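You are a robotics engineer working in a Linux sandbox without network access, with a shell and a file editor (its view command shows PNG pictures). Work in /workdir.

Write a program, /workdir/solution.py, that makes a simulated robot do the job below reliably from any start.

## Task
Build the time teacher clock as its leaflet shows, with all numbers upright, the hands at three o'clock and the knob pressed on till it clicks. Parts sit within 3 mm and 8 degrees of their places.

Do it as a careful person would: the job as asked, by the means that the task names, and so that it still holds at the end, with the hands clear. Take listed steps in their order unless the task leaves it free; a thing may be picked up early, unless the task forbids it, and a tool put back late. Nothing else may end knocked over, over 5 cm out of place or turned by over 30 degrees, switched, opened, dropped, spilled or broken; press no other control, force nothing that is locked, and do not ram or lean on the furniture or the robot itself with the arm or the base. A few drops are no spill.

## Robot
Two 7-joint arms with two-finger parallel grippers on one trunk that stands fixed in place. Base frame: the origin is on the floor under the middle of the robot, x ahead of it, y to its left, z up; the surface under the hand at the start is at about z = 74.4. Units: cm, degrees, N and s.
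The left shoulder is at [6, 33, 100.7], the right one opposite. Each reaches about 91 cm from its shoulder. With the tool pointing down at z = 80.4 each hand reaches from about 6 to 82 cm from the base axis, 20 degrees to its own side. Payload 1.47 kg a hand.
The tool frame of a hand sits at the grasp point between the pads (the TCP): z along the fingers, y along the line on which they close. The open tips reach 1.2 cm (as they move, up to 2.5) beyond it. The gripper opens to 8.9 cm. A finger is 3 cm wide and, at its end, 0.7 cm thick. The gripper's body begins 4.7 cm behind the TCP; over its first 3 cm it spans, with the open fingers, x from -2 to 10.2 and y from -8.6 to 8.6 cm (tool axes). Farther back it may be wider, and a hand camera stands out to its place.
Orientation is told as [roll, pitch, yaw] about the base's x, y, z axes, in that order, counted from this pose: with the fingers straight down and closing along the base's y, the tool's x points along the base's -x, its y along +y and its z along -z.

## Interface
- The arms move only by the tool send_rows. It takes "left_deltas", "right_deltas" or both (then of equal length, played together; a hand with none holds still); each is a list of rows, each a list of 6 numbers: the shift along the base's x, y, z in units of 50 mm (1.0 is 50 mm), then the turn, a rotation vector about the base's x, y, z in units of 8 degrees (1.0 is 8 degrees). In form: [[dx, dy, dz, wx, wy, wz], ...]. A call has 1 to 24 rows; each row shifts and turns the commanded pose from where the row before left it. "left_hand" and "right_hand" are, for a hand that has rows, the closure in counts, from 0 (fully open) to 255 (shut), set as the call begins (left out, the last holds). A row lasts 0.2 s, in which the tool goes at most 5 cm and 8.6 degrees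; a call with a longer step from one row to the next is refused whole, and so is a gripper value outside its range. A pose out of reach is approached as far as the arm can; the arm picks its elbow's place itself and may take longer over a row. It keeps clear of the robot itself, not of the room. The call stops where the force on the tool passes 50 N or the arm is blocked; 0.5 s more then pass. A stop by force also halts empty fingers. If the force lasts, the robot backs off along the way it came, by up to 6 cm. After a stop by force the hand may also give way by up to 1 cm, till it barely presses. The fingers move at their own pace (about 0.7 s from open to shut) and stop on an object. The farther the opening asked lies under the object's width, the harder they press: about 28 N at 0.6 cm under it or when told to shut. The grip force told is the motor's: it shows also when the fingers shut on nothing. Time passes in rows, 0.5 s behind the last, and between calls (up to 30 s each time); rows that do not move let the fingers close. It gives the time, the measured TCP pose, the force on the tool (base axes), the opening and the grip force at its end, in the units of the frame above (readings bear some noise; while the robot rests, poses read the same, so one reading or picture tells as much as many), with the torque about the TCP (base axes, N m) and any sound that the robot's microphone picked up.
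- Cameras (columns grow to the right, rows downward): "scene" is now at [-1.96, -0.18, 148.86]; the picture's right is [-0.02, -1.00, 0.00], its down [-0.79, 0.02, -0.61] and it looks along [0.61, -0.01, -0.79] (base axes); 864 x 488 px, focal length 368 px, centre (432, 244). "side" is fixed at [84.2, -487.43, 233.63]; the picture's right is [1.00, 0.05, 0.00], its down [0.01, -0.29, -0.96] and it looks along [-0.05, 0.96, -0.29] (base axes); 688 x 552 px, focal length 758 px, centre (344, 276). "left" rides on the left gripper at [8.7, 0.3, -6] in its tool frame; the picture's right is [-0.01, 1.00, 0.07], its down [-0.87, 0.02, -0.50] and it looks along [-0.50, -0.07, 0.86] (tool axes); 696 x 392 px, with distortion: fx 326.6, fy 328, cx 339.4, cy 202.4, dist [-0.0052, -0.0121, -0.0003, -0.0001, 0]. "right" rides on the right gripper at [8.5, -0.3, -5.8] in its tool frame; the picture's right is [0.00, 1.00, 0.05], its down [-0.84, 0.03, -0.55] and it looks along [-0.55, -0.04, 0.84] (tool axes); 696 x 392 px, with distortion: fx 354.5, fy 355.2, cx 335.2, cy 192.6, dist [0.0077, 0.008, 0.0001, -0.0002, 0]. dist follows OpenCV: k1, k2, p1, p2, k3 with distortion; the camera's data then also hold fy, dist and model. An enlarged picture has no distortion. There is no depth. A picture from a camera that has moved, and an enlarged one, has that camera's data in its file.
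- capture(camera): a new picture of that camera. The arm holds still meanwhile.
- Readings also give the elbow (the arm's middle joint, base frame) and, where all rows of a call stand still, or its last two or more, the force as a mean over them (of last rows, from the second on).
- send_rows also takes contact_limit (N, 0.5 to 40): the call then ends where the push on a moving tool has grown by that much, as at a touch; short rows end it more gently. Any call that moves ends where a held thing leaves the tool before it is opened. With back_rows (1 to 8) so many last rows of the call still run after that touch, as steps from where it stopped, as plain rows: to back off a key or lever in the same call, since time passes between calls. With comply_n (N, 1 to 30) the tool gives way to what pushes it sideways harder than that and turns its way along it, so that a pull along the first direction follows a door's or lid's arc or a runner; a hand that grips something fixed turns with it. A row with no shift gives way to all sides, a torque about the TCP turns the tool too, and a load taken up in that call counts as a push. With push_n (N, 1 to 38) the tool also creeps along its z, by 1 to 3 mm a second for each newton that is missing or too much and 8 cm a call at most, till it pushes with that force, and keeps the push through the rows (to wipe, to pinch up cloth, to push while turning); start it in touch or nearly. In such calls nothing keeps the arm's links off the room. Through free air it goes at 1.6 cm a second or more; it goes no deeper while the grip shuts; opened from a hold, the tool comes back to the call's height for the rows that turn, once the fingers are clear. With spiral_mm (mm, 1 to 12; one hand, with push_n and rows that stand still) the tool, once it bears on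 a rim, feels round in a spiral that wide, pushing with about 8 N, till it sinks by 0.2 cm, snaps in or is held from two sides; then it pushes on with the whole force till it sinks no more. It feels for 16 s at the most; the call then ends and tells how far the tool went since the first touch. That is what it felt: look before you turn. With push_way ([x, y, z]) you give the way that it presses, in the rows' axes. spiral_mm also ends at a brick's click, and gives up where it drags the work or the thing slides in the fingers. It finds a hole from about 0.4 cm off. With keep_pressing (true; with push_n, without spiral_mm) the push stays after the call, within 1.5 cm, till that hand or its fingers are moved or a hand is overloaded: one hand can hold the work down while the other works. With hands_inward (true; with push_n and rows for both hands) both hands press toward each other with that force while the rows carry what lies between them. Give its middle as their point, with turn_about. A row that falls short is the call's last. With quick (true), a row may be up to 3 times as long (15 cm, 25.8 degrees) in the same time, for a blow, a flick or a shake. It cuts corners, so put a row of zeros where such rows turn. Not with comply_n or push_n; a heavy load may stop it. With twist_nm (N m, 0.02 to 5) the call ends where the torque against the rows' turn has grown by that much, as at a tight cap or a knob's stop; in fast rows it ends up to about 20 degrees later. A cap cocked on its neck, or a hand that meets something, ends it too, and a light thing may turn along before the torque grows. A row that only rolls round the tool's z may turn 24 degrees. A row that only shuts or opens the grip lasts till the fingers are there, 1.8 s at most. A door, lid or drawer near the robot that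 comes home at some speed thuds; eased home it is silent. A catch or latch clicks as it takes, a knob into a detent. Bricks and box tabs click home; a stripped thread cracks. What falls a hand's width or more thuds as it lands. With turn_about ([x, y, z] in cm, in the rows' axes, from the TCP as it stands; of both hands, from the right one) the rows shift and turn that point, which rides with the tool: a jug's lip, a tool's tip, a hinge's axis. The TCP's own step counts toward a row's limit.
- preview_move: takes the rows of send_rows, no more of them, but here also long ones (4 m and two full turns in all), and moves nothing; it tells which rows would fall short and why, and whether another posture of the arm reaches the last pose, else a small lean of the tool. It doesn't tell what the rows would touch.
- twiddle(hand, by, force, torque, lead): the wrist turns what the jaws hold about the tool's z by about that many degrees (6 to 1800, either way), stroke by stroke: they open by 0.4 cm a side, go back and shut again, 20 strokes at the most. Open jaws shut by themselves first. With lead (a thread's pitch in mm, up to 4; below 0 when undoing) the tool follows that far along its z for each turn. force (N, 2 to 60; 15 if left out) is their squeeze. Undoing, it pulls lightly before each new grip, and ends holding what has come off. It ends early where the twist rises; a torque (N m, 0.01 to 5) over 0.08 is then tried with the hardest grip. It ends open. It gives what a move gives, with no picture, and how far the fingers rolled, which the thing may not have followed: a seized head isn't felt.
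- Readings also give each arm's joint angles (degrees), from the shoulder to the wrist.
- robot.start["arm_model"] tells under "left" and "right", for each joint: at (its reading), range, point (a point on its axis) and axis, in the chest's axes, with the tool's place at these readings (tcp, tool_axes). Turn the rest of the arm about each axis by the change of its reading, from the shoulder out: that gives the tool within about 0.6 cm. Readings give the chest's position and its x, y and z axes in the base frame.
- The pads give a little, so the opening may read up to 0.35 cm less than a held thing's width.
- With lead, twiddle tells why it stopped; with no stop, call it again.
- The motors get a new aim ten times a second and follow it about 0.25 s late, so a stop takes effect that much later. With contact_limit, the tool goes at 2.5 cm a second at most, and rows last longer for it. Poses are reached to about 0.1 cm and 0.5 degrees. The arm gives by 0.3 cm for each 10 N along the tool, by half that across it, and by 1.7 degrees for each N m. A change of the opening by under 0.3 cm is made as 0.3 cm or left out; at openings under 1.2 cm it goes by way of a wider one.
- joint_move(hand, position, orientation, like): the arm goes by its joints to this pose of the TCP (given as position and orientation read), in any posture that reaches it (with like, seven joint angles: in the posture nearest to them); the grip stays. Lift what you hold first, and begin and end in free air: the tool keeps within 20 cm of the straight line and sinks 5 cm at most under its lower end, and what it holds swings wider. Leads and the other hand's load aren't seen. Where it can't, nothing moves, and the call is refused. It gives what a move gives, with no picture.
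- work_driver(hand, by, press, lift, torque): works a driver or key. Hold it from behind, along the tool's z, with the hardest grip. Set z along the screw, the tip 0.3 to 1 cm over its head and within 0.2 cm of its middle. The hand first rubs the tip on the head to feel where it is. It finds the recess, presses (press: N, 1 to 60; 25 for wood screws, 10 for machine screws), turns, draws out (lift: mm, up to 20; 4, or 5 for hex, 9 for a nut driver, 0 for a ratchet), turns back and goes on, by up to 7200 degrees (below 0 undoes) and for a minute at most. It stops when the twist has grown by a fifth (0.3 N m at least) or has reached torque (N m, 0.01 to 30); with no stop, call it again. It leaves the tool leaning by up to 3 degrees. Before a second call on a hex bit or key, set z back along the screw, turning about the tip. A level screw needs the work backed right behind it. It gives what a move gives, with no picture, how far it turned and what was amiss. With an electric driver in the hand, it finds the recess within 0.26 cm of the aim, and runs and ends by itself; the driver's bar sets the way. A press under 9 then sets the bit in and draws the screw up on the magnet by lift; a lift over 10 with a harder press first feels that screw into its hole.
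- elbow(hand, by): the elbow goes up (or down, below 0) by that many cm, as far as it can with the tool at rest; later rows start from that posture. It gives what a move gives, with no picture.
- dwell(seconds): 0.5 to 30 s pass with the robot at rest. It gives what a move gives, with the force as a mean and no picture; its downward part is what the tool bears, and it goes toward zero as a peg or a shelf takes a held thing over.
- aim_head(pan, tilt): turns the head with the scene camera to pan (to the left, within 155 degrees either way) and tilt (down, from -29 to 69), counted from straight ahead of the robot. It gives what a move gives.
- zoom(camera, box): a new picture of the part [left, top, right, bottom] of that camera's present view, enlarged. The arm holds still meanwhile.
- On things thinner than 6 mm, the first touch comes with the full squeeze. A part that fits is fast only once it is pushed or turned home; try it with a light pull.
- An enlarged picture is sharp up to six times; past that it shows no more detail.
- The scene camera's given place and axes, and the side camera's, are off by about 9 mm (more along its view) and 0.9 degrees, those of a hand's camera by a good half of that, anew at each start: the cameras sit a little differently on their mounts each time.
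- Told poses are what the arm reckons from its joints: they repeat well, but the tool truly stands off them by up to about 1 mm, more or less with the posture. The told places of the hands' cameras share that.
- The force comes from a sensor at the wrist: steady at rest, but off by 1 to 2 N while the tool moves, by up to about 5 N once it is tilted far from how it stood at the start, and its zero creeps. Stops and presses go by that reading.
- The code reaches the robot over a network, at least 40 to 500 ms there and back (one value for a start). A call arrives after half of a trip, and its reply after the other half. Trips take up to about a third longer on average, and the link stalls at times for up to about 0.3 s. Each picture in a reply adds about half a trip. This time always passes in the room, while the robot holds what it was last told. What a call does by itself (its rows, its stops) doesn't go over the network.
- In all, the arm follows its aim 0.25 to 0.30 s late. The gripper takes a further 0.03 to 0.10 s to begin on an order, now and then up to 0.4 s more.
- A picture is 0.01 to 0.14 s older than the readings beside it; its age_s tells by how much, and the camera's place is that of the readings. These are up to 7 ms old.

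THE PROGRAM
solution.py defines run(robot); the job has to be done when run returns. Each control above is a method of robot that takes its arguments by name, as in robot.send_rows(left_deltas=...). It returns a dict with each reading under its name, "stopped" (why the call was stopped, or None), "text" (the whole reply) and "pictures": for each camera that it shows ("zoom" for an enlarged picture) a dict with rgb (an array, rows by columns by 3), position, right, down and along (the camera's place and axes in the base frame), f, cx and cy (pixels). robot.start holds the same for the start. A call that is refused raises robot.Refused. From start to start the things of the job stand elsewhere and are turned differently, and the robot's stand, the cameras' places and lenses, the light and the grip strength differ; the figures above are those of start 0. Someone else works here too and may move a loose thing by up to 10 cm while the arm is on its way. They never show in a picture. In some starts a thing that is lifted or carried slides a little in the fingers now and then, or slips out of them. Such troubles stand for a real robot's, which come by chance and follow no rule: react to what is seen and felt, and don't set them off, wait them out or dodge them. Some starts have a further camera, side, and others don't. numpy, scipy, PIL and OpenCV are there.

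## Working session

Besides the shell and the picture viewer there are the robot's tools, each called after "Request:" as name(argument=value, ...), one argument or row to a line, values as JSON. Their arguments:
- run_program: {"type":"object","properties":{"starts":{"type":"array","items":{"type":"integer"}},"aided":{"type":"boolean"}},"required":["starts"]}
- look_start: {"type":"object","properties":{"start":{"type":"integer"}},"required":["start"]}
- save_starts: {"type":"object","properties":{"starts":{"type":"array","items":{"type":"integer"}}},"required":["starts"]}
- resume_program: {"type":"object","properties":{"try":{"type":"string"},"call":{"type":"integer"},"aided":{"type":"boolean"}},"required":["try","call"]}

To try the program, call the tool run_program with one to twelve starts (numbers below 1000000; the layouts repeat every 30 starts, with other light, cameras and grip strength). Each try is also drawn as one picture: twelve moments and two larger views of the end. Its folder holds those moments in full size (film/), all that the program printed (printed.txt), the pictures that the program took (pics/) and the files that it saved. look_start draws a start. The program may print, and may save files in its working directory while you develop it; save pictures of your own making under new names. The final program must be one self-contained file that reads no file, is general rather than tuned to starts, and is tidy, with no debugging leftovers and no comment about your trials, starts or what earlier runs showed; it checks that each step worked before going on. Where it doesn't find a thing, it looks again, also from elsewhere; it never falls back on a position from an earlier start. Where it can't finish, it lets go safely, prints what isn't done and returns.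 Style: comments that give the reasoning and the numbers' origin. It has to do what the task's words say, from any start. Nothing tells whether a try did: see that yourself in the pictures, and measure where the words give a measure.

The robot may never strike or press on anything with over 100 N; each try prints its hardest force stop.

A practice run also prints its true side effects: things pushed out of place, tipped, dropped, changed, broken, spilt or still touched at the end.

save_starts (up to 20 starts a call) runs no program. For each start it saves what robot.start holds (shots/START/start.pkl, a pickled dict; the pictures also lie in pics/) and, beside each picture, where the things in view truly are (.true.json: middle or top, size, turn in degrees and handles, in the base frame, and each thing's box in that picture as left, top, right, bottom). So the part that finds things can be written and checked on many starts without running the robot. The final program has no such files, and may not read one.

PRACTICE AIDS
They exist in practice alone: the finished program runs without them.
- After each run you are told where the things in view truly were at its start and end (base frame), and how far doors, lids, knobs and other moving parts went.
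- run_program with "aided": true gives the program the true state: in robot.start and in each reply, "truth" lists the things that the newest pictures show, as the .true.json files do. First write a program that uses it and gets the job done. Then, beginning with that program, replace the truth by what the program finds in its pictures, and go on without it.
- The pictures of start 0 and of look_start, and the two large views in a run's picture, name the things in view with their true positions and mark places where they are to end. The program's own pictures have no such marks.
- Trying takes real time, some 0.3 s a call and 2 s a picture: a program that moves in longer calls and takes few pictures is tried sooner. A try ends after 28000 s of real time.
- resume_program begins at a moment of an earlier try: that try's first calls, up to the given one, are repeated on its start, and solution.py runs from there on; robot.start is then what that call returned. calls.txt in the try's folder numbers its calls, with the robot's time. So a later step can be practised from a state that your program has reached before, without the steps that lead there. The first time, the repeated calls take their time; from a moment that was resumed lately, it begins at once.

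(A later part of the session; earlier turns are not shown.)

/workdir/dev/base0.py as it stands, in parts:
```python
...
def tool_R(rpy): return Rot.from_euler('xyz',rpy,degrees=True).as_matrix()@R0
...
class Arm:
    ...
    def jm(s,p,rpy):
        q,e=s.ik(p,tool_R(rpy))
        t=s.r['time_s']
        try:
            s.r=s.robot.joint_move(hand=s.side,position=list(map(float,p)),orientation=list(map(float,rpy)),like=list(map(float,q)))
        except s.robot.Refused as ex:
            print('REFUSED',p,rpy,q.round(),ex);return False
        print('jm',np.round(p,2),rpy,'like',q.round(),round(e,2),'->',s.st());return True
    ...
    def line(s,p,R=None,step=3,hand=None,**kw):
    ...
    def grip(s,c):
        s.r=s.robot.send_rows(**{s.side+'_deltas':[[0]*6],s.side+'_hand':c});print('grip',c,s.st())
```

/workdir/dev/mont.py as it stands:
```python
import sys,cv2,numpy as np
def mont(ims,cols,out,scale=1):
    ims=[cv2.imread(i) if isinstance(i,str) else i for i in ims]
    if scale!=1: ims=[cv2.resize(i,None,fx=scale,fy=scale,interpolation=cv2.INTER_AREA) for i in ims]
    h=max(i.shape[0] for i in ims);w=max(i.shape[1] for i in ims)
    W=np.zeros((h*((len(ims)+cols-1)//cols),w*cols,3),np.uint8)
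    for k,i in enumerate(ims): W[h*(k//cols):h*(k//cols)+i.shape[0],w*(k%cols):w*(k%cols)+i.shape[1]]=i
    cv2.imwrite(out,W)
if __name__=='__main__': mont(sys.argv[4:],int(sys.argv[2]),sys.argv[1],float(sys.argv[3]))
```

Request:
run_program(
  starts=[0,2,3,5,6,7,8,9,11,15,16,19],
  aided=true,
)

```text
start 0: the program ran to its end; ended at 8 s after 16 calls; force stops 0; side effects: none; picture: runs/006_start0/film.png
truly, at the start (base frame, cm): wooden clock face middle [61.7, -8.5, 77.0], turned 80.0 degrees; number one block middle [68.3, 6.2, 75.5], turned 156.0 degrees; number two block middle [68.6, 30.4, 75.5], turned -70.0 degrees; number three block middle [70.1, -28.7, 75.5], turned -147.0 degrees; number four block middle [63.9, -34.4, 75.5], turned -98.0 degrees; number five block middle [75.8, 22.0, 75.5], turned 53.0 degrees; number six block middle [78.4, -38.3, 75.5], turned 176.0 degrees; number seven block middle [60.6, -25.8, 75.5], turned 104.0 degrees; number eight block middle [76.5, 8.4, 75.5], turned -48.0 degrees; number nine block middle [35.8, 18.0, 75.5], turned 19.0 degrees; number ten block middle [48.3, -29.3, 75.5], turned 160.0 degrees; number eleven block middle [78.2, -28.5, 75.5], turned 38.0 degrees; number twelve block middle [61.4, 30.2, 75.5], turned -6.0 degrees; short clock hand middle [59.2, -43.2, 74.9], turned 71.0 degrees; long clock hand middle [65.2, 16.9, 74.9], turned -104.0 degrees; centre knob middle [55.3, 6.1, 75.4], turned 26.0 degrees
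truly, at the end (base frame, cm): wooden clock face middle [61.7, -8.5, 77.0], turned 80.0 degrees; number one block middle [68.3, 6.2, 75.5], turned 156.0 degrees; number two block middle [68.6, 30.4, 75.5], turned -70.0 degrees; number three block middle [70.1, -28.7, 75.5], turned -147.0 degrees; number four block middle [63.9, -34.4, 75.5], turned -98.0 degrees; number five block middle [75.8, 22.0, 75.5], turned 53.0 degrees; number six block middle [78.4, -38.3, 75.5], turned 176.0 degrees; number seven block middle [60.6, -25.8, 75.5], turned 104.0 degrees; number eight block middle [76.5, 8.4, 75.5], turned -48.0 degrees; number nine block middle [35.8, 18.0, 75.5], turned 19.0 degrees; number ten block middle [48.3, -29.3, 75.5], turned 160.0 degrees; number eleven block middle [78.2, -28.5, 75.5], turned 38.0 degrees; number twelve block middle [61.4, 30.2, 75.5], turned -6.0 degrees; short clock hand middle [59.2, -43.2, 74.9], turned 71.0 degrees; long clock hand middle [65.2, 16.9, 74.9], turned -104.0 degrees; centre knob middle [55.3, 6.1, 75.4], turned 26.0 degrees
t0.0 p[48.58 11.46 99.13] o[0. 0. 0.] q[  22.5    0.6    4.4  112.3    0.    67.2 -153.1] el[ 10.89  30.51 129.9 ] F[0. 0. 0.] gap8.88 gf0.1 None
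jm [ 24  31 116] [0, 0, 10] like [   6.  -52.    0.  124.   -0.  108. -164.] 0.0 -> t1.9 p[ 23.98  30.98 116.  ] o[-0.1 -0.3 10. ] q[   9.8  -52.2   -1.4  124.4   -1.1  107.4 -161.4] el[-13.61  36.5  122.8 ] F[-0.6  0.4 -0.3] gap8.88 gf0.1 None
t0.0 p[ 47.96 -27.29 100.5 ] o[ 0.1  0.  -0.2] q[  90.6  -36.3  -67.   119.4  -33.7   78.7 -144.1] el[ 11.01 -48.69 125.48] F[0. 0. 0.] gap8.88 gf0.1 None
jm [ 24 -31 116] [0, 0, -10] like [   6.  -52.    0.  124.    0.  108. -164.] 0.0 -> t4.3 p[ 24.01 -31.02 115.97] o[  0.1  -0.2 -10. ] q[   9.8  -52.1   -1.4  124.4   -1.1  107.4 -161.4] el[-13.59 -36.5  122.8 ] F[-0.1  0.2  0.5] gap8.88 gf0.1 None

start 2: the program ran to its end; ended at 10 s after 10 calls; force stops 0; side effects: none; picture: runs/006_start2/film.png
truly, at the start (base frame, cm): wooden clock face middle [46.7, 2.3, 76.0], turned -3.0 degrees; number one block middle [52.6, -41.2, 74.5], turned 53.0 degrees; number two block middle [85.2, -31.2, 74.5], turned -141.0 degrees; number three block middle [57.6, 36.9, 74.5], turned 37.0 degrees; number four block middle [68.1, 3.9, 74.5], turned -89.0 degrees; number five block middle [60.6, 29.8, 74.5], turned 56.0 degrees; number six block middle [67.8, -5.3, 74.5], turned -28.0 degrees; number seven block middle [72.7, -23.4, 74.5], turned -86.0 degrees; number eight block middle [67.9, 34.1, 74.5], turned -117.0 degrees; number nine block middle [64.7, -38.3, 74.5], turned -57.0 degrees; number ten block middle [44.6, -21.0, 74.5], turned -123.0 degrees; number eleven block middle [74.7, -17.0, 74.5], turned -151.0 degrees; number twelve block middle [71.4, 15.6, 74.5], turned -102.0 degrees; short clock hand middle [51.5, -21.6, 73.9], turned 52.0 degrees; long clock hand middle [61.6, 22.0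, 73.9], turned 37.0 degrees; centre knob middle [80.2, -0.8, 74.4], turned -138.0 degrees
truly, at the end (base frame, cm): wooden clock face middle [46.7, 2.3, 76.0], turned -3.0 degrees; number one block middle [52.6, -41.2, 74.5], turned 53.0 degrees; number two block middle [85.2, -31.2, 74.5], turned -141.0 degrees; number three block middle [57.6, 36.9, 74.5], turned 37.0 degrees; number four block middle [68.1, 3.9, 74.5], turned -89.0 degrees; number five block middle [60.6, 29.8, 74.5], turned 56.0 degrees; number six block middle [67.8, -5.3, 74.5], turned -28.0 degrees; number seven block middle [72.7, -23.4, 74.5], turned -86.0 degrees; number eight block middle [67.9, 34.1, 74.5], turned -117.0 degrees; number nine block middle [64.7, -38.3, 74.5], turned -57.0 degrees; number ten block middle [44.6, -21.0, 74.5], turned -123.0 degrees; number eleven block middle [74.7, -17.0, 74.5], turned -151.0 degrees; number twelve block middle [71.4, 15.6, 74.5], turned -102.0 degrees; short clock hand middle [51.5, -21.6, 73.9], turned 52.0 degrees; long clock hand middle [61.6, 22.0, 73.9], turned 37.0 degrees; centre knob middle [80.2, -0.8, 74.4], turned -138.0 degrees
t0.0 p[46.79 25.72 98.58] o[ 0.   0.  -0.1] q[  91.3  -37.8  -66.6  123.5  -35.4   76.5 -140.6] el[ 11.21  49.19 125.1 ] F[0. 0. 0.] gap8.87 gf0.0 None
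jm [ 24  31 116] [0, 0, 10] like [   6.  -52.    0.  124.    0.  108. -164.] 0.0 -> t2.5 p[ 23.98  30.95 116.  ] o[-0.2  0.1  9.9] q[   9.7  -51.9   -1.5  124.3   -1.   107.6 -161.5] el[-13.49  36.5  122.91] F[ 0.2  0.  -0.4] gap8.87 gf0.0 None
t0.0 p[ 42.82 -17.55 100.5 ] o[0.  0.1 0. ] q[  66.5  -19.4  -38.7  125.6  -12.7   70.2 -146.2] el[  6.71 -39.71 129.72] F[0. 0. 0.] gap8.87 gf0.0 None
jm [ 24 -31 116] [0, 0, -10] like [   6.  -52.    0.  124.   -0.  108. -164.] 0.0 -> t4.7 p[ 24.   -31.   116.02] o[ -0.1  -0.2 -10.1] q[   9.8  -52.    -1.3  124.3   -1.2  107.5 -161.3] el[-13.6  -36.51 122.88] F[-0.4  0.   0. ] gap8.87 gf0.0 None

start 3: the program ran to its end; ended at 11 s after 16 calls; force stops 0; side effects: none; picture: runs/006_start3/film.png
truly, at the start (base frame, cm): wooden clock face middle [68.0, 3.2, 76.0], turned -110.0 degrees; number one block middle [73.5, 27.6, 74.5], turned -68.0 degrees; number two block middle [67.1, 42.0, 74.5], turned -86.0 degrees; number three block middle [55.9, -25.1, 74.5], turned 145.0 degrees; number four block middle [70.0, 35.8, 74.5], turned -127.0 degrees; number five block middle [57.5, 31.5, 74.5], turned -127.0 degrees; number six block middle [73.4, -37.2, 74.5], turned 65.0 degrees; number seven block middle [57.6, -13.7, 74.5], turned 161.0 degrees; number eight block middle [46.4, 18.0, 74.5], turned -60.0 degrees; number nine block middle [45.4, -3.8, 74.5], turned -177.0 degrees; number ten block middle [36.4, 21.6, 74.5], turned 77.0 degrees; number eleven block middle [75.0, -24.8, 74.5], turned -168.0 degrees; number twelve block middle [72.6, -13.1, 74.5], turned 70.0 degrees; short clock hand middle [60.6, -33.5, 73.9], turned -157.0 degrees; long clock hand middle [50.2, 35.3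, 73.9], turned 20.0 degrees; centre knob middle [80.9, 34.8, 74.4], turned -69.0 degrees
truly, at the end (base frame, cm): wooden clock face middle [68.0, 3.2, 76.0], turned -110.0 degrees; number one block middle [73.5, 27.6, 74.5], turned -68.0 degrees; number two block middle [67.1, 42.0, 74.5], turned -86.0 degrees; number three block middle [55.9, -25.1, 74.5], turned 145.0 degrees; number four block middle [70.0, 35.8, 74.5], turned -127.0 degrees; number five block middle [57.5, 31.5, 74.5], turned -127.0 degrees; number six block middle [73.4, -37.2, 74.5], turned 65.0 degrees; number seven block middle [57.6, -13.7, 74.5], turned 161.0 degrees; number eight block middle [46.4, 18.0, 74.5], turned -60.0 degrees; number nine block middle [45.4, -3.8, 74.5], turned -177.0 degrees; number ten block middle [36.4, 21.6, 74.5], turned 77.0 degrees; number eleven block middle [75.0, -24.8, 74.5], turned -168.0 degrees; number twelve block middle [72.6, -13.1, 74.5], turned 70.0 degrees; short clock hand middle [60.6, -33.5, 73.9], turned -157.0 degrees; long clock hand middle [50.2, 35.3, 73.9], turned 20.0 degrees; centre knob middle [80.9, 34.8, 74.4], turned -69.0 degrees
t0.0 p[ 45.1   10.46 103.37] o[ 0.2 -0.1 -0.2] q[  29.8   -5.4    0.2  111.9   -0.1   73.5 -150.1] el[  8.2   31.68 130.4 ] F[0. 0. 0.] gap8.88 gf0.1 None
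jm [ 24  31 116] [0, 0, 10] like [   6.  -52.    0.  124.    0.  108. -164.] 0.0 -> t2.0 p[ 23.97  31.   116.  ] o[ 0.1 -0.1  9.7] q[   9.8  -51.9   -1.3  124.2   -1.2  107.7 -161.6] el[-13.5   36.51 122.9 ] F[ 0.1  0.3 -0.1] gap8.88 gf0.0 None
t0.0 p[ 51.24 -30.58  97.52] o[0.  0.  0.1] q[  96.9  -38.8  -77.6  116.8  -38.9   76.7 -146.8] el[ 13.18 -49.71 124.32] F[0. 0. 0.] gap8.88 gf0.0 None
jm [ 24 -31 116] [0, 0, -10] like [   6.  -52.    0.  124.   -0.  108. -164.] 0.0 -> t4.7 p[ 23.99 -30.95 115.97] o[  0.2   0.  -10.1] q[   9.8  -52.    -1.5  124.4   -1.   107.6 -161.4] el[-13.5 -36.5 122.9] F[ 0.   0.2 -0.1] gap8.88 gf0.0 None

start 5: the program ran to its end; ended at 7 s after 10 calls; force stops 0; side effects: none; picture: runs/006_start5/film.png
truly, at the start (base frame, cm): wooden clock face middle [65.2, 10.5, 76.1], turned -94.0 degrees; number one block middle [37.9, -17.8, 74.6], turned 42.0 degrees; number two block middle [68.7, 53.5, 74.6], turned 106.0 degrees; number three block middle [41.1, 18.2, 74.6], turned -87.0 degrees; number four block middle [64.6, 27.0, 74.6], turned -174.0 degrees; number five block middle [42.2, -2.6, 74.6], turned 19.0 degrees; number six block middle [40.1, 22.9, 74.6], turned -61.0 degrees; number seven block middle [47.8, -8.4, 74.6], turned 151.0 degrees; number eight block middle [75.6, 26.5, 74.6], turned 55.0 degrees; number nine block middle [73.5, -14.5, 74.6], turned 62.0 degrees; number ten block middle [70.0, -7.0, 74.6], turned -48.0 degrees; number eleven block middle [55.3, -7.7, 74.6], turned -70.0 degrees; number twelve block middle [45.1, 4.1, 74.6], turned -163.0 degrees; short clock hand middle [65.4, -33.6, 74.0], turned -112.0 degrees; long clock hand middle [66.3, 44.7, 74.0],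 turned -138.0 degrees; centre knob middle [76.5, 36.0, 74.4], turned -127.0 degrees
truly, at the end (base frame, cm): wooden clock face middle [65.2, 10.5, 76.1], turned -94.0 degrees; number one block middle [37.9, -17.8, 74.6], turned 42.0 degrees; number two block middle [68.7, 53.5, 74.6], turned 106.0 degrees; number three block middle [41.1, 18.2, 74.6], turned -87.0 degrees; number four block middle [64.6, 27.0, 74.6], turned -174.0 degrees; number five block middle [42.2, -2.6, 74.6], turned 19.0 degrees; number six block middle [40.1, 22.9, 74.6], turned -61.0 degrees; number seven block middle [47.8, -8.4, 74.6], turned 151.0 degrees; number eight block middle [75.6, 26.5, 74.6], turned 55.0 degrees; number nine block middle [73.5, -14.5, 74.6], turned 62.0 degrees; number ten block middle [70.0, -7.0, 74.6], turned -48.0 degrees; number eleven block middle [55.3, -7.7, 74.6], turned -70.0 degrees; number twelve block middle [45.1, 4.1, 74.6], turned -163.0 degrees; short clock hand middle [65.4, -33.6, 74.0], turned -112.0 degrees; long clock hand middle [66.3, 44.7, 74.0], turned -138.0 degrees; centre knob middle [76.5, 36.0, 74.4], turned -127.0 degrees
t0.0 p[ 46.96  36.01 100.62] o[-0.1  0.  -0.1] q[  78.   -40.6  -64.5  121.3  -36.3   81.1 -153.5] el[  7.01  50.89 124.41] F[0. 0. 0.] gap8.87 gf0.1 None
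jm [ 24  31 116] [0, 0, 10] like [   6.  -52.    0.  124.    0.  108. -164.] 0.0 -> t2.2 p[ 23.94  31.   115.98] o[ 0.  -0.1 10. ] q[   9.8  -52.    -1.4  124.3   -1.2  107.6 -161.4] el[-13.6  36.5 122.9] F[0.  0.1 0.4] gap8.87 gf0.0 None
t0.0 p[ 38.11  -8.96 106.52] o[0. 0. 0.] q[  47.8  -15.4   -9.4  116.5   -2.5   78.7 -140.9] el[  4.8  -35.6  130.28] F[0. 0. 0.] gap8.87 gf0.1 None
jm [ 24 -31 116] [0, 0, -10] like [   6.  -52.    0.  124.    0.  108. -164.] 0.0 -> t4.0 p[ 24.   -30.99 115.99] o[  0.   -0.3 -10. ] q[   9.8  -52.1   -1.3  124.4   -1.2  107.4 -161.4] el[-13.6  -36.5  122.79] F[-0.1 -0.1  0.2] gap8.87 gf0.1 None

start 6: the program ran to its end; ended at 6 s after 16 calls; force stops 0; side effects: none; picture: runs/006_start6/film.png
truly, at the start (base frame, cm): wooden clock face middle [60.5, -3.2, 76.5], turned -81.0 degrees; number one block middle [35.6, 25.4, 75.0], turned 105.0 degrees; number two block middle [63.8, -33.2, 75.0], turned 109.0 degrees; number three block middle [66.6, -18.5, 75.0], turned 115.0 degrees; number four block middle [64.3, 24.7, 75.0], turned -116.0 degrees; number five block middle [41.6, 9.5, 75.0], turned -45.0 degrees; number six block middle [74.2, -25.2, 75.0], turned 65.0 degrees; number seven block middle [61.4, -39.4, 75.0], turned -167.0 degrees; number eight block middle [47.2, 15.4, 75.0], turned -18.0 degrees; number nine block middle [50.5, -21.3, 75.0], turned -73.0 degrees; number ten block middle [53.9, 15.2, 75.0], turned 114.0 degrees; number eleven block middle [61.6, -20.3, 75.0], turned 121.0 degrees; number twelve block middle [41.4, 0.6, 75.0], turned -89.0 degrees; short clock hand middle [50.2, 30.0, 74.4], turned -62.0 degrees; long clock hand middle [45.2, -37.7, 74.4], turned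 57.0 degrees; centre knob middle [60.8, 37.6, 74.8], turned -41.0 degrees
truly, at the end (base frame, cm): wooden clock face middle [60.5, -3.2, 76.5], turned -81.0 degrees; number one block middle [35.6, 25.4, 75.0], turned 105.0 degrees; number two block middle [63.8, -33.2, 75.0], turned 109.0 degrees; number three block middle [66.6, -18.5, 75.0], turned 115.0 degrees; number four block middle [64.3, 24.7, 75.0], turned -116.0 degrees; number five block middle [41.6, 9.5, 75.0], turned -45.0 degrees; number six block middle [74.2, -25.2, 75.0], turned 65.0 degrees; number seven block middle [61.4, -39.4, 75.0], turned -167.0 degrees; number eight block middle [47.2, 15.4, 75.0], turned -18.0 degrees; number nine block middle [50.5, -21.3, 75.0], turned -73.0 degrees; number ten block middle [53.9, 15.2, 75.0], turned 114.0 degrees; number eleven block middle [61.6, -20.3, 75.0], turned 121.0 degrees; number twelve block middle [41.4, 0.6, 75.0], turned -89.0 degrees; short clock hand middle [50.2, 30.0, 74.4], turned -62.0 degrees; long clock hand middle [45.2, -37.7, 74.4], turned 57.0 degrees; centre knob middle [60.8, 37.6, 74.8], turned -41.0 degrees
t0.0 p[ 44.11  14.1  102.71] o[0. 0. 0.] q[  38.6  -10.5  -11.2  118.    -2.1   72.3 -151.8] el[  6.39  34.   130.39] F[0. 0. 0.] gap8.88 gf0.1 None
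jm [ 24  31 116] [0, 0, 10] like [   6.  -52.    0.  124.   -0.  108. -164.] 0.0 -> t1.6 p[ 23.98  31.02 116.  ] o[ 0.  -0.3 10.2] q[   9.7  -52.1   -1.3  124.4   -1.2  107.4 -161.3] el[-13.61  36.48 122.79] F[-0.3  0.1 -0.5] gap8.88 gf0.1 None
t0.0 p[ 48.75 -28.2  100.1 ] o[0. 0. 0.] q[  90.3  -34.6  -68.9  118.8  -32.8   77.4 -146.6] el[ 11.01 -47.98 125.91] F[0. 0. 0.] gap8.88 gf0.2 None
jm [ 24 -31 116] [0, 0, -10] like [   6.  -52.    0.  124.   -0.  108. -164.] 0.0 -> t4.0 p[ 23.97 -31.   116.  ] o[ 0.1 -0.1 -9.9] q[   9.9  -52.    -1.5  124.3   -1.2  107.6 -161.5] el[-13.6  -36.58 122.9 ] F[0.1 0.  0. ] gap8.88 gf0.0 None

start 7: the program ran to its end; ended at 15 s after 16 calls; force stops 0; side effects: none; picture: runs/006_start7/film.png
truly, at the start (base frame, cm): wooden clock face middle [62.0, 0.8, 77.1], turned 172.0 degrees; number one block middle [53.5, -27.3, 75.6], turned -3.0 degrees; number two block middle [76.1, 23.9, 75.6], turned -88.0 degrees; number three block middle [74.9, 39.9, 75.6], turned -124.0 degrees; number four block middle [67.4, 32.7, 75.6], turned 40.0 degrees; number five block middle [39.6, 23.5, 75.6], turned -66.0 degrees; number six block middle [47.3, 32.5, 75.6], turned -160.0 degrees; number seven block middle [60.2, 19.1, 75.6], turned -22.0 degrees; number eight block middle [59.0, -29.0, 75.6], turned 51.0 degrees; number nine block middle [51.5, 23.0, 75.6], turned 80.0 degrees; number ten block middle [68.0, -23.0, 75.6], turned -54.0 degrees; number eleven block middle [40.0, -4.7, 75.6], turned -46.0 degrees; number twelve block middle [42.4, -13.1, 75.6], turned 68.0 degrees; short clock hand middle [40.6, 31.7, 75.0], turned 101.0 degrees; long clock hand middle [50.6, -48.3, 75.0], turned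 146.0 degrees; centre knob middle [48.8, -26.8, 75.4], turned 136.0 degrees
truly, at the end (base frame, cm): wooden clock face middle [62.0, 0.8, 77.1], turned 172.0 degrees; number one block middle [53.5, -27.3, 75.6], turned -3.0 degrees; number two block middle [76.1, 23.9, 75.6], turned -88.0 degrees; number three block middle [74.9, 39.9, 75.6], turned -124.0 degrees; number four block middle [67.4, 32.7, 75.6], turned 40.0 degrees; number five block middle [39.6, 23.5, 75.6], turned -66.0 degrees; number six block middle [47.3, 32.5, 75.6], turned -160.0 degrees; number seven block middle [60.2, 19.1, 75.6], turned -22.0 degrees; number eight block middle [59.0, -29.0, 75.6], turned 51.0 degrees; number nine block middle [51.5, 23.0, 75.6], turned 80.0 degrees; number ten block middle [68.0, -23.0, 75.6], turned -54.0 degrees; number eleven block middle [40.0, -4.7, 75.6], turned -46.0 degrees; number twelve block middle [42.4, -13.1, 75.6], turned 68.0 degrees; short clock hand middle [40.6, 31.7, 75.0], turned 101.0 degrees; long clock hand middle [50.6, -48.3, 75.0], turned 146.0 degrees; centre knob middle [48.8, -26.8, 75.4], turned 136.0 degrees
t0.0 p[ 44.18  22.29 104.51] o[ 0.   0.  -0.1] q[  73.   -25.7  -47.2  119.9  -18.9   78.8 -147.4] el[  6.91  43.21 128.72] F[0. 0. 0.] gap8.87 gf0.1 None
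jm [ 24  31 116] [0, 0, 10] like [   6.  -52.    0.  124.   -0.  108. -164.] 0.0 -> t2.2 p[ 23.99  31.03 116.03] o[0.1 0.  9.9] q[   9.8  -51.8   -1.4  124.2   -1.3  107.7 -161.5] el[-13.51  36.5  122.9 ] F[-0.1  0.1  0.1] gap8.87 gf0.1 None
t0.0 p[ 43.75 -15.16 106.68] o[0. 0. 0.] q[  65.4  -15.   -35.   113.1   -8.7   79.4 -147. ] el[  7.3  -37.4  130.09] F[0. 0. 0.] gap8.87 gf0.0 None
jm [ 24 -31 116] [0, 0, -10] like [   6.  -52.    0.  124.    0.  108. -164.] 0.0 -> t4.8 p[ 23.98 -31.02 115.99] o[  0.1  -0.1 -10.2] q[   9.7  -52.    -1.4  124.3   -1.1  107.6 -161.3] el[-13.6  -36.51 122.89] F[ 0.2 -0.3 -0.2] gap8.87 gf0.0 None

start 8: the program ran to its end; ended at 6 s after 10 calls; force stops 0; side effects: none; picture: runs/006_start8/film.png
truly, at the start (base frame, cm): wooden clock face middle [68.7, 4.0, 77.3], turned -76.0 degrees; number one block middle [47.9, 12.5, 75.8], turned 165.0 degrees; number two block middle [59.9, 30.9, 75.8], turned 117.0 degrees; number three block middle [49.2, 16.8, 75.8], turned 170.0 degrees; number four block middle [76.8, -18.7, 75.8], turned -1.0 degrees; number five block middle [55.4, -35.1, 75.8], turned -91.0 degrees; number six block middle [51.1, 36.6, 75.8], turned -132.0 degrees; number seven block middle [90.9, 20.2, 75.8], turned 125.0 degrees; number eight block middle [79.4, -28.8, 75.8], turned -19.0 degrees; number nine block middle [56.8, -14.9, 75.8], turned -50.0 degrees; number ten block middle [60.8, 46.2, 75.8], turned -4.0 degrees; number eleven block middle [83.0, 32.7, 75.8], turned -170.0 degrees; number twelve block middle [45.5, -13.8, 75.8], turned -47.0 degrees; short clock hand middle [64.4, -31.0, 75.2], turned 118.0 degrees; long clock hand middle [74.4, 31.2, 75.2],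 turned -141.0 degrees; centre knob middle [71.7, -15.4, 75.7], turned 163.0 degrees
truly, at the end (base frame, cm): wooden clock face middle [68.7, 4.0, 77.3], turned -76.0 degrees; number one block middle [47.9, 12.5, 75.8], turned 165.0 degrees; number two block middle [59.9, 30.9, 75.8], turned 117.0 degrees; number three block middle [49.2, 16.8, 75.8], turned 170.0 degrees; number four block middle [76.8, -18.7, 75.8], turned -1.0 degrees; number five block middle [55.4, -35.1, 75.8], turned -91.0 degrees; number six block middle [51.1, 36.6, 75.8], turned -132.0 degrees; number seven block middle [90.9, 20.2, 75.8], turned 125.0 degrees; number eight block middle [79.4, -28.8, 75.8], turned -19.0 degrees; number nine block middle [56.8, -14.9, 75.8], turned -50.0 degrees; number ten block middle [60.8, 46.2, 75.8], turned -4.0 degrees; number eleven block middle [83.0, 32.7, 75.8], turned -170.0 degrees; number twelve block middle [45.5, -13.8, 75.8], turned -47.0 degrees; short clock hand middle [64.4, -31.0, 75.2], turned 118.0 degrees; long clock hand middle [74.4, 31.2, 75.2], turned -141.0 degrees; centre knob middle [71.7, -15.4, 75.7], turned 163.0 degrees
t0.0 p[ 41.28  20.95 105.2 ] o[0. 0. 0.] q[  71.   -29.5  -41.2  122.8  -19.2   80.7 -143.1] el[  5.69  44.51 128.21] F[0. 0. 0.] gap8.89 gf0.0 None
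jm [ 24  31 116] [0, 0, 10] like [   6.  -52.    0.  124.   -0.  108. -164.] 0.0 -> t2.0 p[ 23.93  30.97 115.98] o[ 0.2 -0.2 10. ] q[   9.8  -52.1   -1.1  124.4   -1.3  107.6 -161.3] el[-13.6   36.5  122.81] F[-0.1 -0.1  0. ] gap8.89 gf0.2 None
t0.0 p[ 37.5  -11.08 108.52] o[0. 0. 0.] q[  53.5  -19.1  -15.4  116.    -5.1   82.5 -140.4] el[  4.31 -37.69 130.  ] F[0. 0. 0.] gap8.89 gf0.1 None
jm [ 24 -31 116] [0, 0, -10] like [   6.  -52.    0.  124.    0.  108. -164.] 0.0 -> t3.7 p[ 24.01 -31.01 116.01] o[  0.2  -0.2 -10.1] q[   9.9  -52.1   -1.5  124.3   -1.1  107.5 -161.3] el[-13.6  -36.61 122.91] F[ 0.1  0.7 -0.1] gap8.89 gf0.1 None

start 9: the program ran to its end; ended at 7 s after 16 calls; force stops 0; side effects: none; picture: runs/006_start9/film.png
truly, at the start (base frame, cm): wooden clock face middle [63.1, -12.8, 77.0], turned -82.0 degrees; number one block middle [44.7, -17.6, 75.5], turned 128.0 degrees; number two block middle [74.8, 5.5, 75.5], turned 144.0 degrees; number three block middle [53.2, -31.0, 75.5], turned 76.0 degrees; number four block middle [46.9, -9.4, 75.5], turned 6.0 degrees; number five block middle [63.9, 16.5, 75.5], turned -153.0 degrees; number six block middle [40.0, -32.7, 75.5], turned -44.0 degrees; number seven block middle [60.5, -38.1, 75.5], turned -167.0 degrees; number eight block middle [65.6, 3.4, 75.5], turned 163.0 degrees; number nine block middle [76.3, 10.1, 75.5], turned 98.0 degrees; number ten block middle [68.6, -28.8, 75.5], turned 71.0 degrees; number eleven block middle [64.2, 11.4, 75.5], turned 158.0 degrees; number twelve block middle [68.1, -38.9, 75.5], turned 8.0 degrees; short clock hand middle [42.2, -41.4, 74.9], turned -115.0 degrees; long clock hand middle [63.0, 27.7, 74.9],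 turned -124.0 degrees; centre knob middle [57.6, 3.5, 75.4], turned -140.0 degrees
truly, at the end (base frame, cm): wooden clock face middle [63.1, -12.8, 77.0], turned -82.0 degrees; number one block middle [44.7, -17.6, 75.5], turned 128.0 degrees; number two block middle [74.8, 5.5, 75.5], turned 144.0 degrees; number three block middle [53.2, -31.0, 75.5], turned 76.0 degrees; number four block middle [46.9, -9.4, 75.5], turned 6.0 degrees; number five block middle [63.9, 16.5, 75.5], turned -153.0 degrees; number six block middle [40.0, -32.7, 75.5], turned -44.0 degrees; number seven block middle [60.5, -38.1, 75.5], turned -167.0 degrees; number eight block middle [65.6, 3.4, 75.5], turned 163.0 degrees; number nine block middle [76.3, 10.1, 75.5], turned 98.0 degrees; number ten block middle [68.6, -28.8, 75.5], turned 71.0 degrees; number eleven block middle [64.2, 11.4, 75.5], turned 158.0 degrees; number twelve block middle [68.1, -38.9, 75.5], turned 8.0 degrees; short clock hand middle [42.2, -41.4, 74.9], turned -115.0 degrees; long clock hand middle [63.0, 27.7, 74.9], turned -124.0 degrees; centre knob middle [57.6, 3.5, 75.4], turned -140.0 degrees
t0.0 p[ 38.64   6.42 107.75] o[ 0.1 -0.1 -0.1] q[  36.9  -11.3    2.   110.8    0.3   80.5 -141.2] el[  5.41  33.2  130.51] F[0. 0. 0.] gap8.89 gf0.0 None
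jm [ 24  31 116] [0, 0, 10] like [   6.  -52.    0.  124.    0.  108. -164.] 0.0 -> t2.4 p[ 24.07  30.91 116.  ] o[0.1 0.  9.9] q[  10.   -51.7   -1.4  124.2   -1.2  107.6 -161.3] el[-13.4   36.49 123.  ] F[-0.1 -0.3  0.2] gap8.89 gf0.1 None
t0.0 p[ 48.81 -35.1  100.37] o[ 0.   0.  -0.1] q[  84.   -39.3  -68.9  118.1  -36.8   80.6 -152.5] el[  9.1  -50.48 124.58] F[0. 0. 0.] gap8.89 gf0.1 None
jm [ 24 -31 116] [0, 0, -10] like [   6.  -52.    0.  124.   -0.  108. -164.] 0.0 -> t4.6 p[ 24.01 -31.02 115.96] o[  0.1  -0.1 -10.2] q[   9.6  -52.    -1.4  124.4   -1.1  107.5 -161.4] el[-13.49 -36.38 122.91] F[-0.2 -0.6 -0.1] gap8.89 gf0.1 None

start 11: the program ran to its end; ended at 11 s after 10 calls; force stops 0; side effects: none; picture: runs/006_start11/film.png
truly, at the start (base frame, cm): wooden clock face middle [66.1, -8.0, 77.5], turned -98.0 degrees; number one block middle [76.8, -31.1, 76.0], turned -127.0 degrees; number two block middle [79.4, -44.2, 76.0], turned 5.0 degrees; number three block middle [46.7, 19.8, 76.0], turned -105.0 degrees; number four block middle [48.2, -37.2, 76.0], turned 49.0 degrees; number five block middle [42.8, 7.6, 76.0], turned -25.0 degrees; number six block middle [70.0, 31.2, 76.0], turned -60.0 degrees; number seven block middle [44.8, -6.9, 76.0], turned 162.0 degrees; number eight block middle [76.5, 29.6, 76.0], turned 116.0 degrees; number nine block middle [51.0, 12.8, 76.0], turned -172.0 degrees; number ten block middle [81.1, -35.6, 76.0], turned -94.0 degrees; number eleven block middle [53.9, -29.4, 76.0], turned 64.0 degrees; number twelve block middle [61.1, 14.2, 76.0], turned 177.0 degrees; short clock hand middle [54.2, 22.7, 75.4], turned 118.0 degrees; long clock hand middle [68.0, -25.3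, 75.4], turned 61.0 degrees; centre knob middle [63.2, 17.9, 75.8], turned -24.0 degrees
truly, at the end (base frame, cm): wooden clock face middle [66.1, -8.0, 77.5], turned -98.0 degrees; number one block middle [76.8, -31.1, 76.0], turned -127.0 degrees; number two block middle [79.4, -44.2, 76.0], turned 5.0 degrees; number three block middle [46.7, 19.8, 76.0], turned -105.0 degrees; number four block middle [48.2, -37.2, 76.0], turned 49.0 degrees; number five block middle [42.8, 7.6, 76.0], turned -25.0 degrees; number six block middle [70.0, 31.2, 76.0], turned -60.0 degrees; number seven block middle [44.8, -6.9, 76.0], turned 162.0 degrees; number eight block middle [76.5, 29.6, 76.0], turned 116.0 degrees; number nine block middle [51.0, 12.8, 76.0], turned -172.0 degrees; number ten block middle [81.1, -35.6, 76.0], turned -94.0 degrees; number eleven block middle [53.9, -29.4, 76.0], turned 64.0 degrees; number twelve block middle [61.1, 14.2, 76.0], turned 177.0 degrees; short clock hand middle [54.2, 22.7, 75.4], turned 118.0 degrees; long clock hand middle [68.0, -25.3, 75.4], turned 61.0 degrees; centre knob middle [63.2, 17.9, 75.8], turned -24.0 degrees
t0.0 p[ 48.56  39.16 101.2 ] o[0. 0. 0.] q[-65.  -15.2  51.4 119.   12.6  71.1 161.3] el[  7.8   27.11 129.8 ] F[0. 0. 0.] gap8.88 gf0.1 None
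jm [ 24  31 116] [0, 0, 10] like [   6.  -52.    0.  124.   -0.  108. -164.] 0.0 -> t7.1 p[ 24.    30.93 115.97] o[ 0.3 -0.1 10.3] q[  10.   -51.9   -1.4  124.3   -1.4  107.6 -161. ] el[-13.5  36.6 122.9] F[-0.3 -0.2  0. ] gap8.88 gf0.0 None
t0.0 p[ 38.84  -5.44 107.5 ] o[ 0.   0.  -0.2] q[  41.    -9.8   -0.9  109.7   -0.1   80.1 -139.7] el[  6.2  -32.91 130.49] F[0. 0. 0.] gap8.88 gf0.1 None
jm [ 24 -31 116] [0, 0, -10] like [   6.  -52.    0.  124.    0.  108. -164.] 0.0 -> t9.5 p[ 24.08 -30.97 116.04] o[ 0.   0.  -9.9] q[   9.7  -51.6   -1.2  124.    -1.   107.6 -161.4] el[-13.41 -36.38 122.99] F[ 0.1  0.1 -0.3] gap8.88 gf0.1 None

start 15: the program ran to its end; ended at 10 s after 16 calls; force stops 0; side effects: none; picture: runs/006_start15/film.png
truly, at the start (base frame, cm): wooden clock face middle [56.2, -5.2, 75.6], turned -90.0 degrees; number one block middle [47.5, 28.2, 74.1], turned 41.0 degrees; number two block middle [44.2, -38.6, 74.1], turned -132.0 degrees; number three block middle [60.7, -23.6, 74.1], turned -116.0 degrees; number four block middle [56.8, 19.6, 74.1], turned -172.0 degrees; number five block middle [70.6, 15.6, 74.1], turned 116.0 degrees; number six block middle [65.1, 35.1, 74.1], turned 88.0 degrees; number seven block middle [51.7, -37.8, 74.1], turned -160.0 degrees; number eight block middle [55.3, 30.3, 74.1], turned 103.0 degrees; number nine block middle [79.5, 24.5, 74.1], turned 78.0 degrees; number ten block middle [63.8, -34.9, 74.1], turned -47.0 degrees; number eleven block middle [53.2, 13.4, 74.1], turned -28.0 degrees; number twelve block middle [39.7, -27.6, 74.1], turned 144.0 degrees; short clock hand middle [34.2, 3.7, 73.5], turned 81.0 degrees; long clock hand middle [68.0, -54.0,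 73.5], turned -59.0 degrees; centre knob middle [85.4, -33.2, 74.0], turned 1.0 degrees
truly, at the end (base frame, cm): wooden clock face middle [56.2, -5.2, 75.6], turned -90.0 degrees; number one block middle [47.5, 28.2, 74.1], turned 41.0 degrees; number two block middle [44.2, -38.6, 74.1], turned -132.0 degrees; number three block middle [60.7, -23.6, 74.1], turned -116.0 degrees; number four block middle [56.8, 19.6, 74.1], turned -172.0 degrees; number five block middle [70.6, 15.6, 74.1], turned 116.0 degrees; number six block middle [65.1, 35.1, 74.1], turned 88.0 degrees; number seven block middle [51.7, -37.8, 74.1], turned -160.0 degrees; number eight block middle [55.3, 30.3, 74.1], turned 103.0 degrees; number nine block middle [79.5, 24.5, 74.1], turned 78.0 degrees; number ten block middle [63.8, -34.9, 74.1], turned -47.0 degrees; number eleven block middle [53.2, 13.4, 74.1], turned -28.0 degrees; number twelve block middle [39.7, -27.6, 74.1], turned 144.0 degrees; short clock hand middle [34.2, 3.7, 73.5], turned 81.0 degrees; long clock hand middle [68.0, -54.0, 73.5], turned -59.0 degrees; centre knob middle [85.4, -33.2, 74.0], turned 1.0 degrees
t0.0 p[ 44.12  13.86 104.83] o[ 0.   0.  -0.1] q[  47.7  -10.9  -19.1  114.5   -3.7   75.8 -150.3] el[  6.81  34.7  130.4 ] F[0. 0. 0.] gap8.89 gf0.0 None
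jm [ 24  31 116] [0, 0, 10] like [   6.  -52.    0.  124.    0.  108. -164.] 0.0 -> t1.7 p[ 23.96  30.98 116.04] o[-0.2  0.   9.9] q[   9.7  -51.9   -1.5  124.2   -1.   107.6 -161.7] el[-13.51  36.5  122.9 ] F[ 0.6  0.  -0.4] gap8.89 gf0.0 None
t0.0 p[ 41.62 -20.19 102.03] o[0. 0. 0.] q[  65.5  -25.5  -38.4  127.   -16.2   74.2 -145.6] el[  5.29 -42.49 128.88] F[0. 0. 0.] gap8.89 gf0.1 None
jm [ 24 -31 116] [0, 0, -10] like [   6.  -52.    0.  124.   -0.  108. -164.] 0.0 -> t3.9 p[ 24.03 -30.97 116.01] o[ 0.1 -0.3 -9.9] q[   9.7  -52.1   -1.3  124.3   -1.1  107.4 -161.6] el[-13.6 -36.5 122.9] F[ 0.  -0.1  0.4] gap8.89 gf0.1 None

start 16: the program ran to its end; ended at 8 s after 16 calls; force stops 0; side effects: none; picture: runs/006_start16/film.png
truly, at the start (base frame, cm): wooden clock face middle [40.0, -10.4, 76.0], turned -169.0 degrees; number one block middle [70.8, 29.0, 74.5], turned -122.0 degrees; number two block middle [39.3, -38.2, 74.5], turned -148.0 degrees; number three block middle [67.4, -14.6, 74.5], turned -11.0 degrees; number four block middle [69.4, 9.3, 74.5], turned 20.0 degrees; number five block middle [49.7, -45.9, 74.5], turned 61.0 degrees; number six block middle [47.8, -25.9, 74.5], turned -142.0 degrees; number seven block middle [61.6, -30.9, 74.5], turned -170.0 degrees; number eight block middle [59.4, 20.7, 74.5], turned -26.0 degrees; number nine block middle [70.2, -24.1, 74.5], turned 149.0 degrees; number ten block middle [76.1, 15.8, 74.5], turned 65.0 degrees; number eleven block middle [45.0, 16.5, 74.5], turned -144.0 degrees; number twelve block middle [64.9, 21.2, 74.5], turned -161.0 degrees; short clock hand middle [50.9, 24.9, 73.9], turned -142.0 degrees; long clock hand middle [53.4, -37.9,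 73.9], turned 144.0 degrees; centre knob middle [37.0, 19.5, 74.3], turned -54.0 degrees
truly, at the end (base frame, cm): wooden clock face middle [40.0, -10.4, 76.0], turned -169.0 degrees; number one block middle [70.8, 29.0, 74.5], turned -122.0 degrees; number two block middle [39.3, -38.2, 74.5], turned -148.0 degrees; number three block middle [67.4, -14.6, 74.5], turned -11.0 degrees; number four block middle [69.4, 9.3, 74.5], turned 20.0 degrees; number five block middle [49.7, -45.9, 74.5], turned 61.0 degrees; number six block middle [47.8, -25.9, 74.5], turned -142.0 degrees; number seven block middle [61.6, -30.9, 74.5], turned -170.0 degrees; number eight block middle [59.4, 20.7, 74.5], turned -26.0 degrees; number nine block middle [70.2, -24.1, 74.5], turned 149.0 degrees; number ten block middle [76.1, 15.8, 74.5], turned 65.0 degrees; number eleven block middle [45.0, 16.5, 74.5], turned -144.0 degrees; number twelve block middle [64.9, 21.2, 74.5], turned -161.0 degrees; short clock hand middle [50.9, 24.9, 73.9], turned -142.0 degrees; long clock hand middle [53.4, -37.9, 73.9], turned 144.0 degrees; centre knob middle [37.0, 19.5, 74.3], turned -54.0 degrees
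t0.0 p[ 45.22   9.45 104.62] o[ 0.1  0.  -0.2] q[  24.5   -4.2    6.3  108.6    0.4   75.7 -149.5] el[  8.49  31.18 130.28] F[0. 0. 0.] gap8.87 gf0.1 None
jm [ 24  31 116] [0, 0, 10] like [   6.  -52.    0.  124.   -0.  108. -164.] 0.0 -> t1.9 p[ 23.96  31.01 116.03] o[ 0.   0.  10.1] q[   9.8  -51.9   -1.4  124.2   -1.2  107.7 -161.4] el[-13.51  36.5  122.91] F[-0.1  0.  -0.1] gap8.87 gf0.0 None
t0.0 p[ 56.03 -25.83 100.57] o[ 0.   0.  -0.1] q[ 118.1  -46.   -83.5  100.6  -45.7   87.2 -139.7] el[ 20.31 -48.8  121.51] F[0. 0. 0.] gap8.87 gf0.0 None
jm [ 24 -31 116] [0, 0, -10] like [   6.  -52.    0.  124.   -0.  108. -164.] 0.0 -> t4.9 p[ 24.01 -31.01 115.98] o[  0.1   0.  -10. ] q[   9.8  -51.9   -1.5  124.3   -1.1  107.6 -161.4] el[-13.5  -36.49 122.9 ] F[0.  0.  0.4] gap8.87 gf0.0 None

start 19: the program ran to its end; ended at 6 s after 16 calls; force stops 0; side effects: none; picture: runs/006_start19/film.png
truly, at the start (base frame, cm): wooden clock face middle [66.2, 4.5, 77.3], turned 78.0 degrees; number one block middle [42.4, -5.1, 75.8], turned 51.0 degrees; number two block middle [76.5, -26.6, 75.8], turned -80.0 degrees; number three block middle [70.1, -27.6, 75.8], turned 3.0 degrees; number four block middle [48.4, -16.5, 75.8], turned 1.0 degrees; number five block middle [66.7, 41.2, 75.8], turned -120.0 degrees; number six block middle [72.4, -17.4, 75.8], turned 98.0 degrees; number seven block middle [54.3, 32.5, 75.8], turned -176.0 degrees; number eight block middle [70.6, 36.6, 75.8], turned 125.0 degrees; number nine block middle [53.0, 26.6, 75.8], turned -6.0 degrees; number ten block middle [47.5, -37.2, 75.8], turned 139.0 degrees; number eleven block middle [75.7, 28.8, 75.8], turned -16.0 degrees; number twelve block middle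 [46.0, 34.3, 75.8], turned 38.0 degrees; short clock hand middle [57.3, -14.6, 75.2], turned 11.0 degrees; long clock hand middle [40.9, 14.1, 75.2], turned 61.0 degrees; centre knob middle [65.0, -39.9, 75.6], turned 54.0 degrees
truly, at the end (base frame, cm): wooden clock face middle [66.2, 4.5, 77.3], turned 78.0 degrees; number one block middle [42.4, -5.1, 75.8], turned 51.0 degrees; number two block middle [76.5, -26.6, 75.8], turned -80.0 degrees; number three block middle [70.1, -27.6, 75.8], turned 3.0 degrees; number four block middle [48.4, -16.5, 75.8], turned 1.0 degrees; number five block middle [66.7, 41.2, 75.8], turned -120.0 degrees; number six block middle [72.4, -17.4, 75.8], turned 98.0 degrees; number seven block middle [54.3, 32.5, 75.8], turned -176.0 degrees; number eight block middle [70.6, 36.6, 75.8], turned 125.0 degrees; number nine block middle [53.0, 26.6, 75.8], turned -6.0 degrees; number ten block middle [47.5, -37.2, 75.8], turned 139.0 degrees; number eleven block middle [75.7, 28.8, 75.8], turned -16.0 degrees; number twelve block middle [46.0, 34.3, 75.8], turned 38.0 degrees; short clock hand middle [57.3, -14.6, 75.2], turned 11.0 degrees; long clock hand middle [40.9, 14.1, 75.2], turned 61.0 degrees; centre knob middle [65.0, -39.9, 75.6], turned 54.0 degrees
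t0.0 p[ 42.76  17.61 105.91] o[0. 0. 0.] q[  53.2  -17.7  -26.1  117.9   -7.9   78.3 -150.2] el[  5.17  37.91 130.  ] F[0. 0. 0.] gap8.88 gf0.0 None
jm [ 24  31 116] [0, 0, 10] like [   6.  -52.    0.  124.   -0.  108. -164.] 0.0 -> t1.8 p[ 23.98  30.99 115.98] o[-0.2 -0.1  9.7] q[   9.7  -52.1   -1.4  124.4   -1.1  107.5 -161.8] el[-13.61  36.49 122.89] F[-0.1 -0.3 -0.2] gap8.88 gf0.0 None
t0.0 p[ 44.71 -24.59 102.01] o[ 0.3 -0.2 -0.2] q[  88.8  -39.8  -59.2  122.5  -33.6   81.9 -138. ] el[ 10.2  -49.81 124.9 ] F[0. 0. 0.] gap8.88 gf0.0 None
jm [ 24 -31 116] [0, 0, -10] like [   6.  -52.    0.  124.   -0.  108. -164.] 0.0 -> t4.2 p[ 24.04 -30.95 116.01] o[ 0.  -0.1 -9.9] q[   9.7  -51.9   -1.3  124.2   -1.1  107.6 -161.5] el[-13.5  -36.51 122.92] F[0.2 0.  0.2] gap8.88 gf0.1 None
```

```bash
cd /workdir; cat > dev/stitch.py <<'E'
import glob,json,cv2,numpy as np,sys,os
for d in glob.glob('/workdir/runs/006_start*'):
    s=d.split('start')[-1]
    fs=sorted(glob.glob(d+'/pics/*_zoom.png'));J=[json.load(open(f[:-3]+'json')) for f in fs]
    f=J[0]['f'];cx=max(j['cx'] for j in J);cy=max(j['cy'] for j in J)
    W=np.zeros((int(cy-min(j['cy'] for j in J))+488,int(cx-min(j['cx'] for j in J))+864,3),np.uint8)
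    for fn,j in zip(fs,J):
        k=f/j['f'];M=np.array([[k,0,cx-k*j['cx']],[0,k,cy-k*j['cy']]])
        cv2.warpAffine(cv2.imread(fn),M,W.shape[1::-1],W,borderMode=cv2.BORDER_TRANSPARENT)
    cv2.imwrite(f'/workdir/data/sv{s}.png',W);json.dump(dict(J[0],cx=cx,cy=cy),open(f'/workdir/data/sv{s}.json','w'))
    g=sorted(glob.glob(d+'/pics/*_scene.png'))[-1];os.system(f'cp {g} /workdir/data/full{s}.png; cp {g[:-3]}json /workdir/data/full{s}.json')
    print(s,W.shape,f,np.ptp([j['right']+j['along'] for j in J],axis=0).max())
E
python3 dev/stitch.py; python3 dev/mont.py pics/a.png 1 0.5 data/sv8.png data/sv9.png
cat dev/base0.py > solution.py; cat >> solution.py <<'E'
LOG=[]
def run(robot):
    import builtins
    arms={s:Arm(robot,s) for s in('left','right')}
    T={t['name']:t for t in robot.start['truth']}
    park={'left':([24,31,116],[0,0,10]),'right':([24,-31,116],[0,0,-10])}
    for s,A in arms.items():
        pic=robot.start['pictures'][s]
        A.cp=A.R.T@(pic['position']-A.p);A.cR=A.R.T@np.c_[pic['right'],pic['down'],pic['along']];A.pic=pic
        A.jm(*park[s])
    def view(A,c,yaw,pitch,dist,half,tag):
        R=tool_R([0,pitch,yaw]);p=c-R@A.cR[:,2]*dist-R@A.cp
        if A.jm(p,[0,pitch,yaw]):
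            h=min(196,A.pic['f']*half/dist);w=h*696/392
            cx,cy=(A.pic['cx'],A.pic['cy']) if h<180 else (348,196)
            r=robot.zoom(camera=A.side,box=[int(cx-w),int(cy-h),int(cx+w),int(cy+h)])
            LOG.append((tag,A.side,yaw,pitch,r['pictures']['zoom']))
    F=np.array(T['wooden clock face']['centre']);F[2]-=0.6
    A=arms['left']
    for yaw,pitch,d in [(0,15,[4,0,0]),(60,0,[0,4,0]),(120,35,[-4,0,0]),(180,0,[0,-4,0]),(240,35,[3,3,0]),(280,-5,[0,0,0])]:
        view(A,F+d,yaw,pitch,24,20,'face')
    for n in ['number eight block','number five block','number eleven block','number six block','short clock hand']:
        t=T[n];c=np.array(t['centre']);c[2]=t['foot_top_z'][1]
        A.line(A.p+[0,0,8])
        view(A,c,150,33,15,3.5 if 'hand' in n else 2.6,n);view(A,c,60,-15,16,3 if 'hand' in n else 2.6,n)
    A.line(A.p+[0,0,8]);A.grip(190)
    for d,z in [([-3.5,3,0],0),([-13,12,0],-2)]:
        A.jm(F+d+[0,0,8],[0,0,50]);A.line(F+d+[0,0,z+3.5]);A.line(F+d+[0,0,z+1],step=.1,contact_limit=3);A.line(F+d+[0,0,8])
    A.jm([45,10,92],[0,0,90])
    B=arms['right'];B.jm([45,-25,108],[0,-57,90]);robot.capture(camera='right')
    A.jm([45,10,92],[0,0,180]);robot.capture(camera='right')
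    for pan in (80,150,-90):
        robot.aim_head(pan=pan,tilt=30);robot.capture(camera='scene')
    pickle.dump((T,LOG),open('log2.pkl','wb'))
    print(' '*2000)
E
```

```text
11 (966, 2567, 3) 1481.9 0.00010000000000000005
19 (1444, 3418, 3) 1958.2 0.0
2 (966, 2567, 3) 1545.8 0.0
5 (966, 2567, 3) 1457.7 0.0
9 (1444, 3418, 3) 1653.6 0.0
16 (1444, 3418, 3) 1843.3 0.0
7 (1444, 3418, 3) 1900.2 0.0
0 (1444, 3418, 3) 1832.8 0.0
3 (1444, 3418, 3) 1901.5 0.0
8 (966, 2567, 3) 1502.6 0.0
15 (1444, 3418, 3) 1657.1 0.0
6 (1444, 3418, 3) 1976.4 0.0
```

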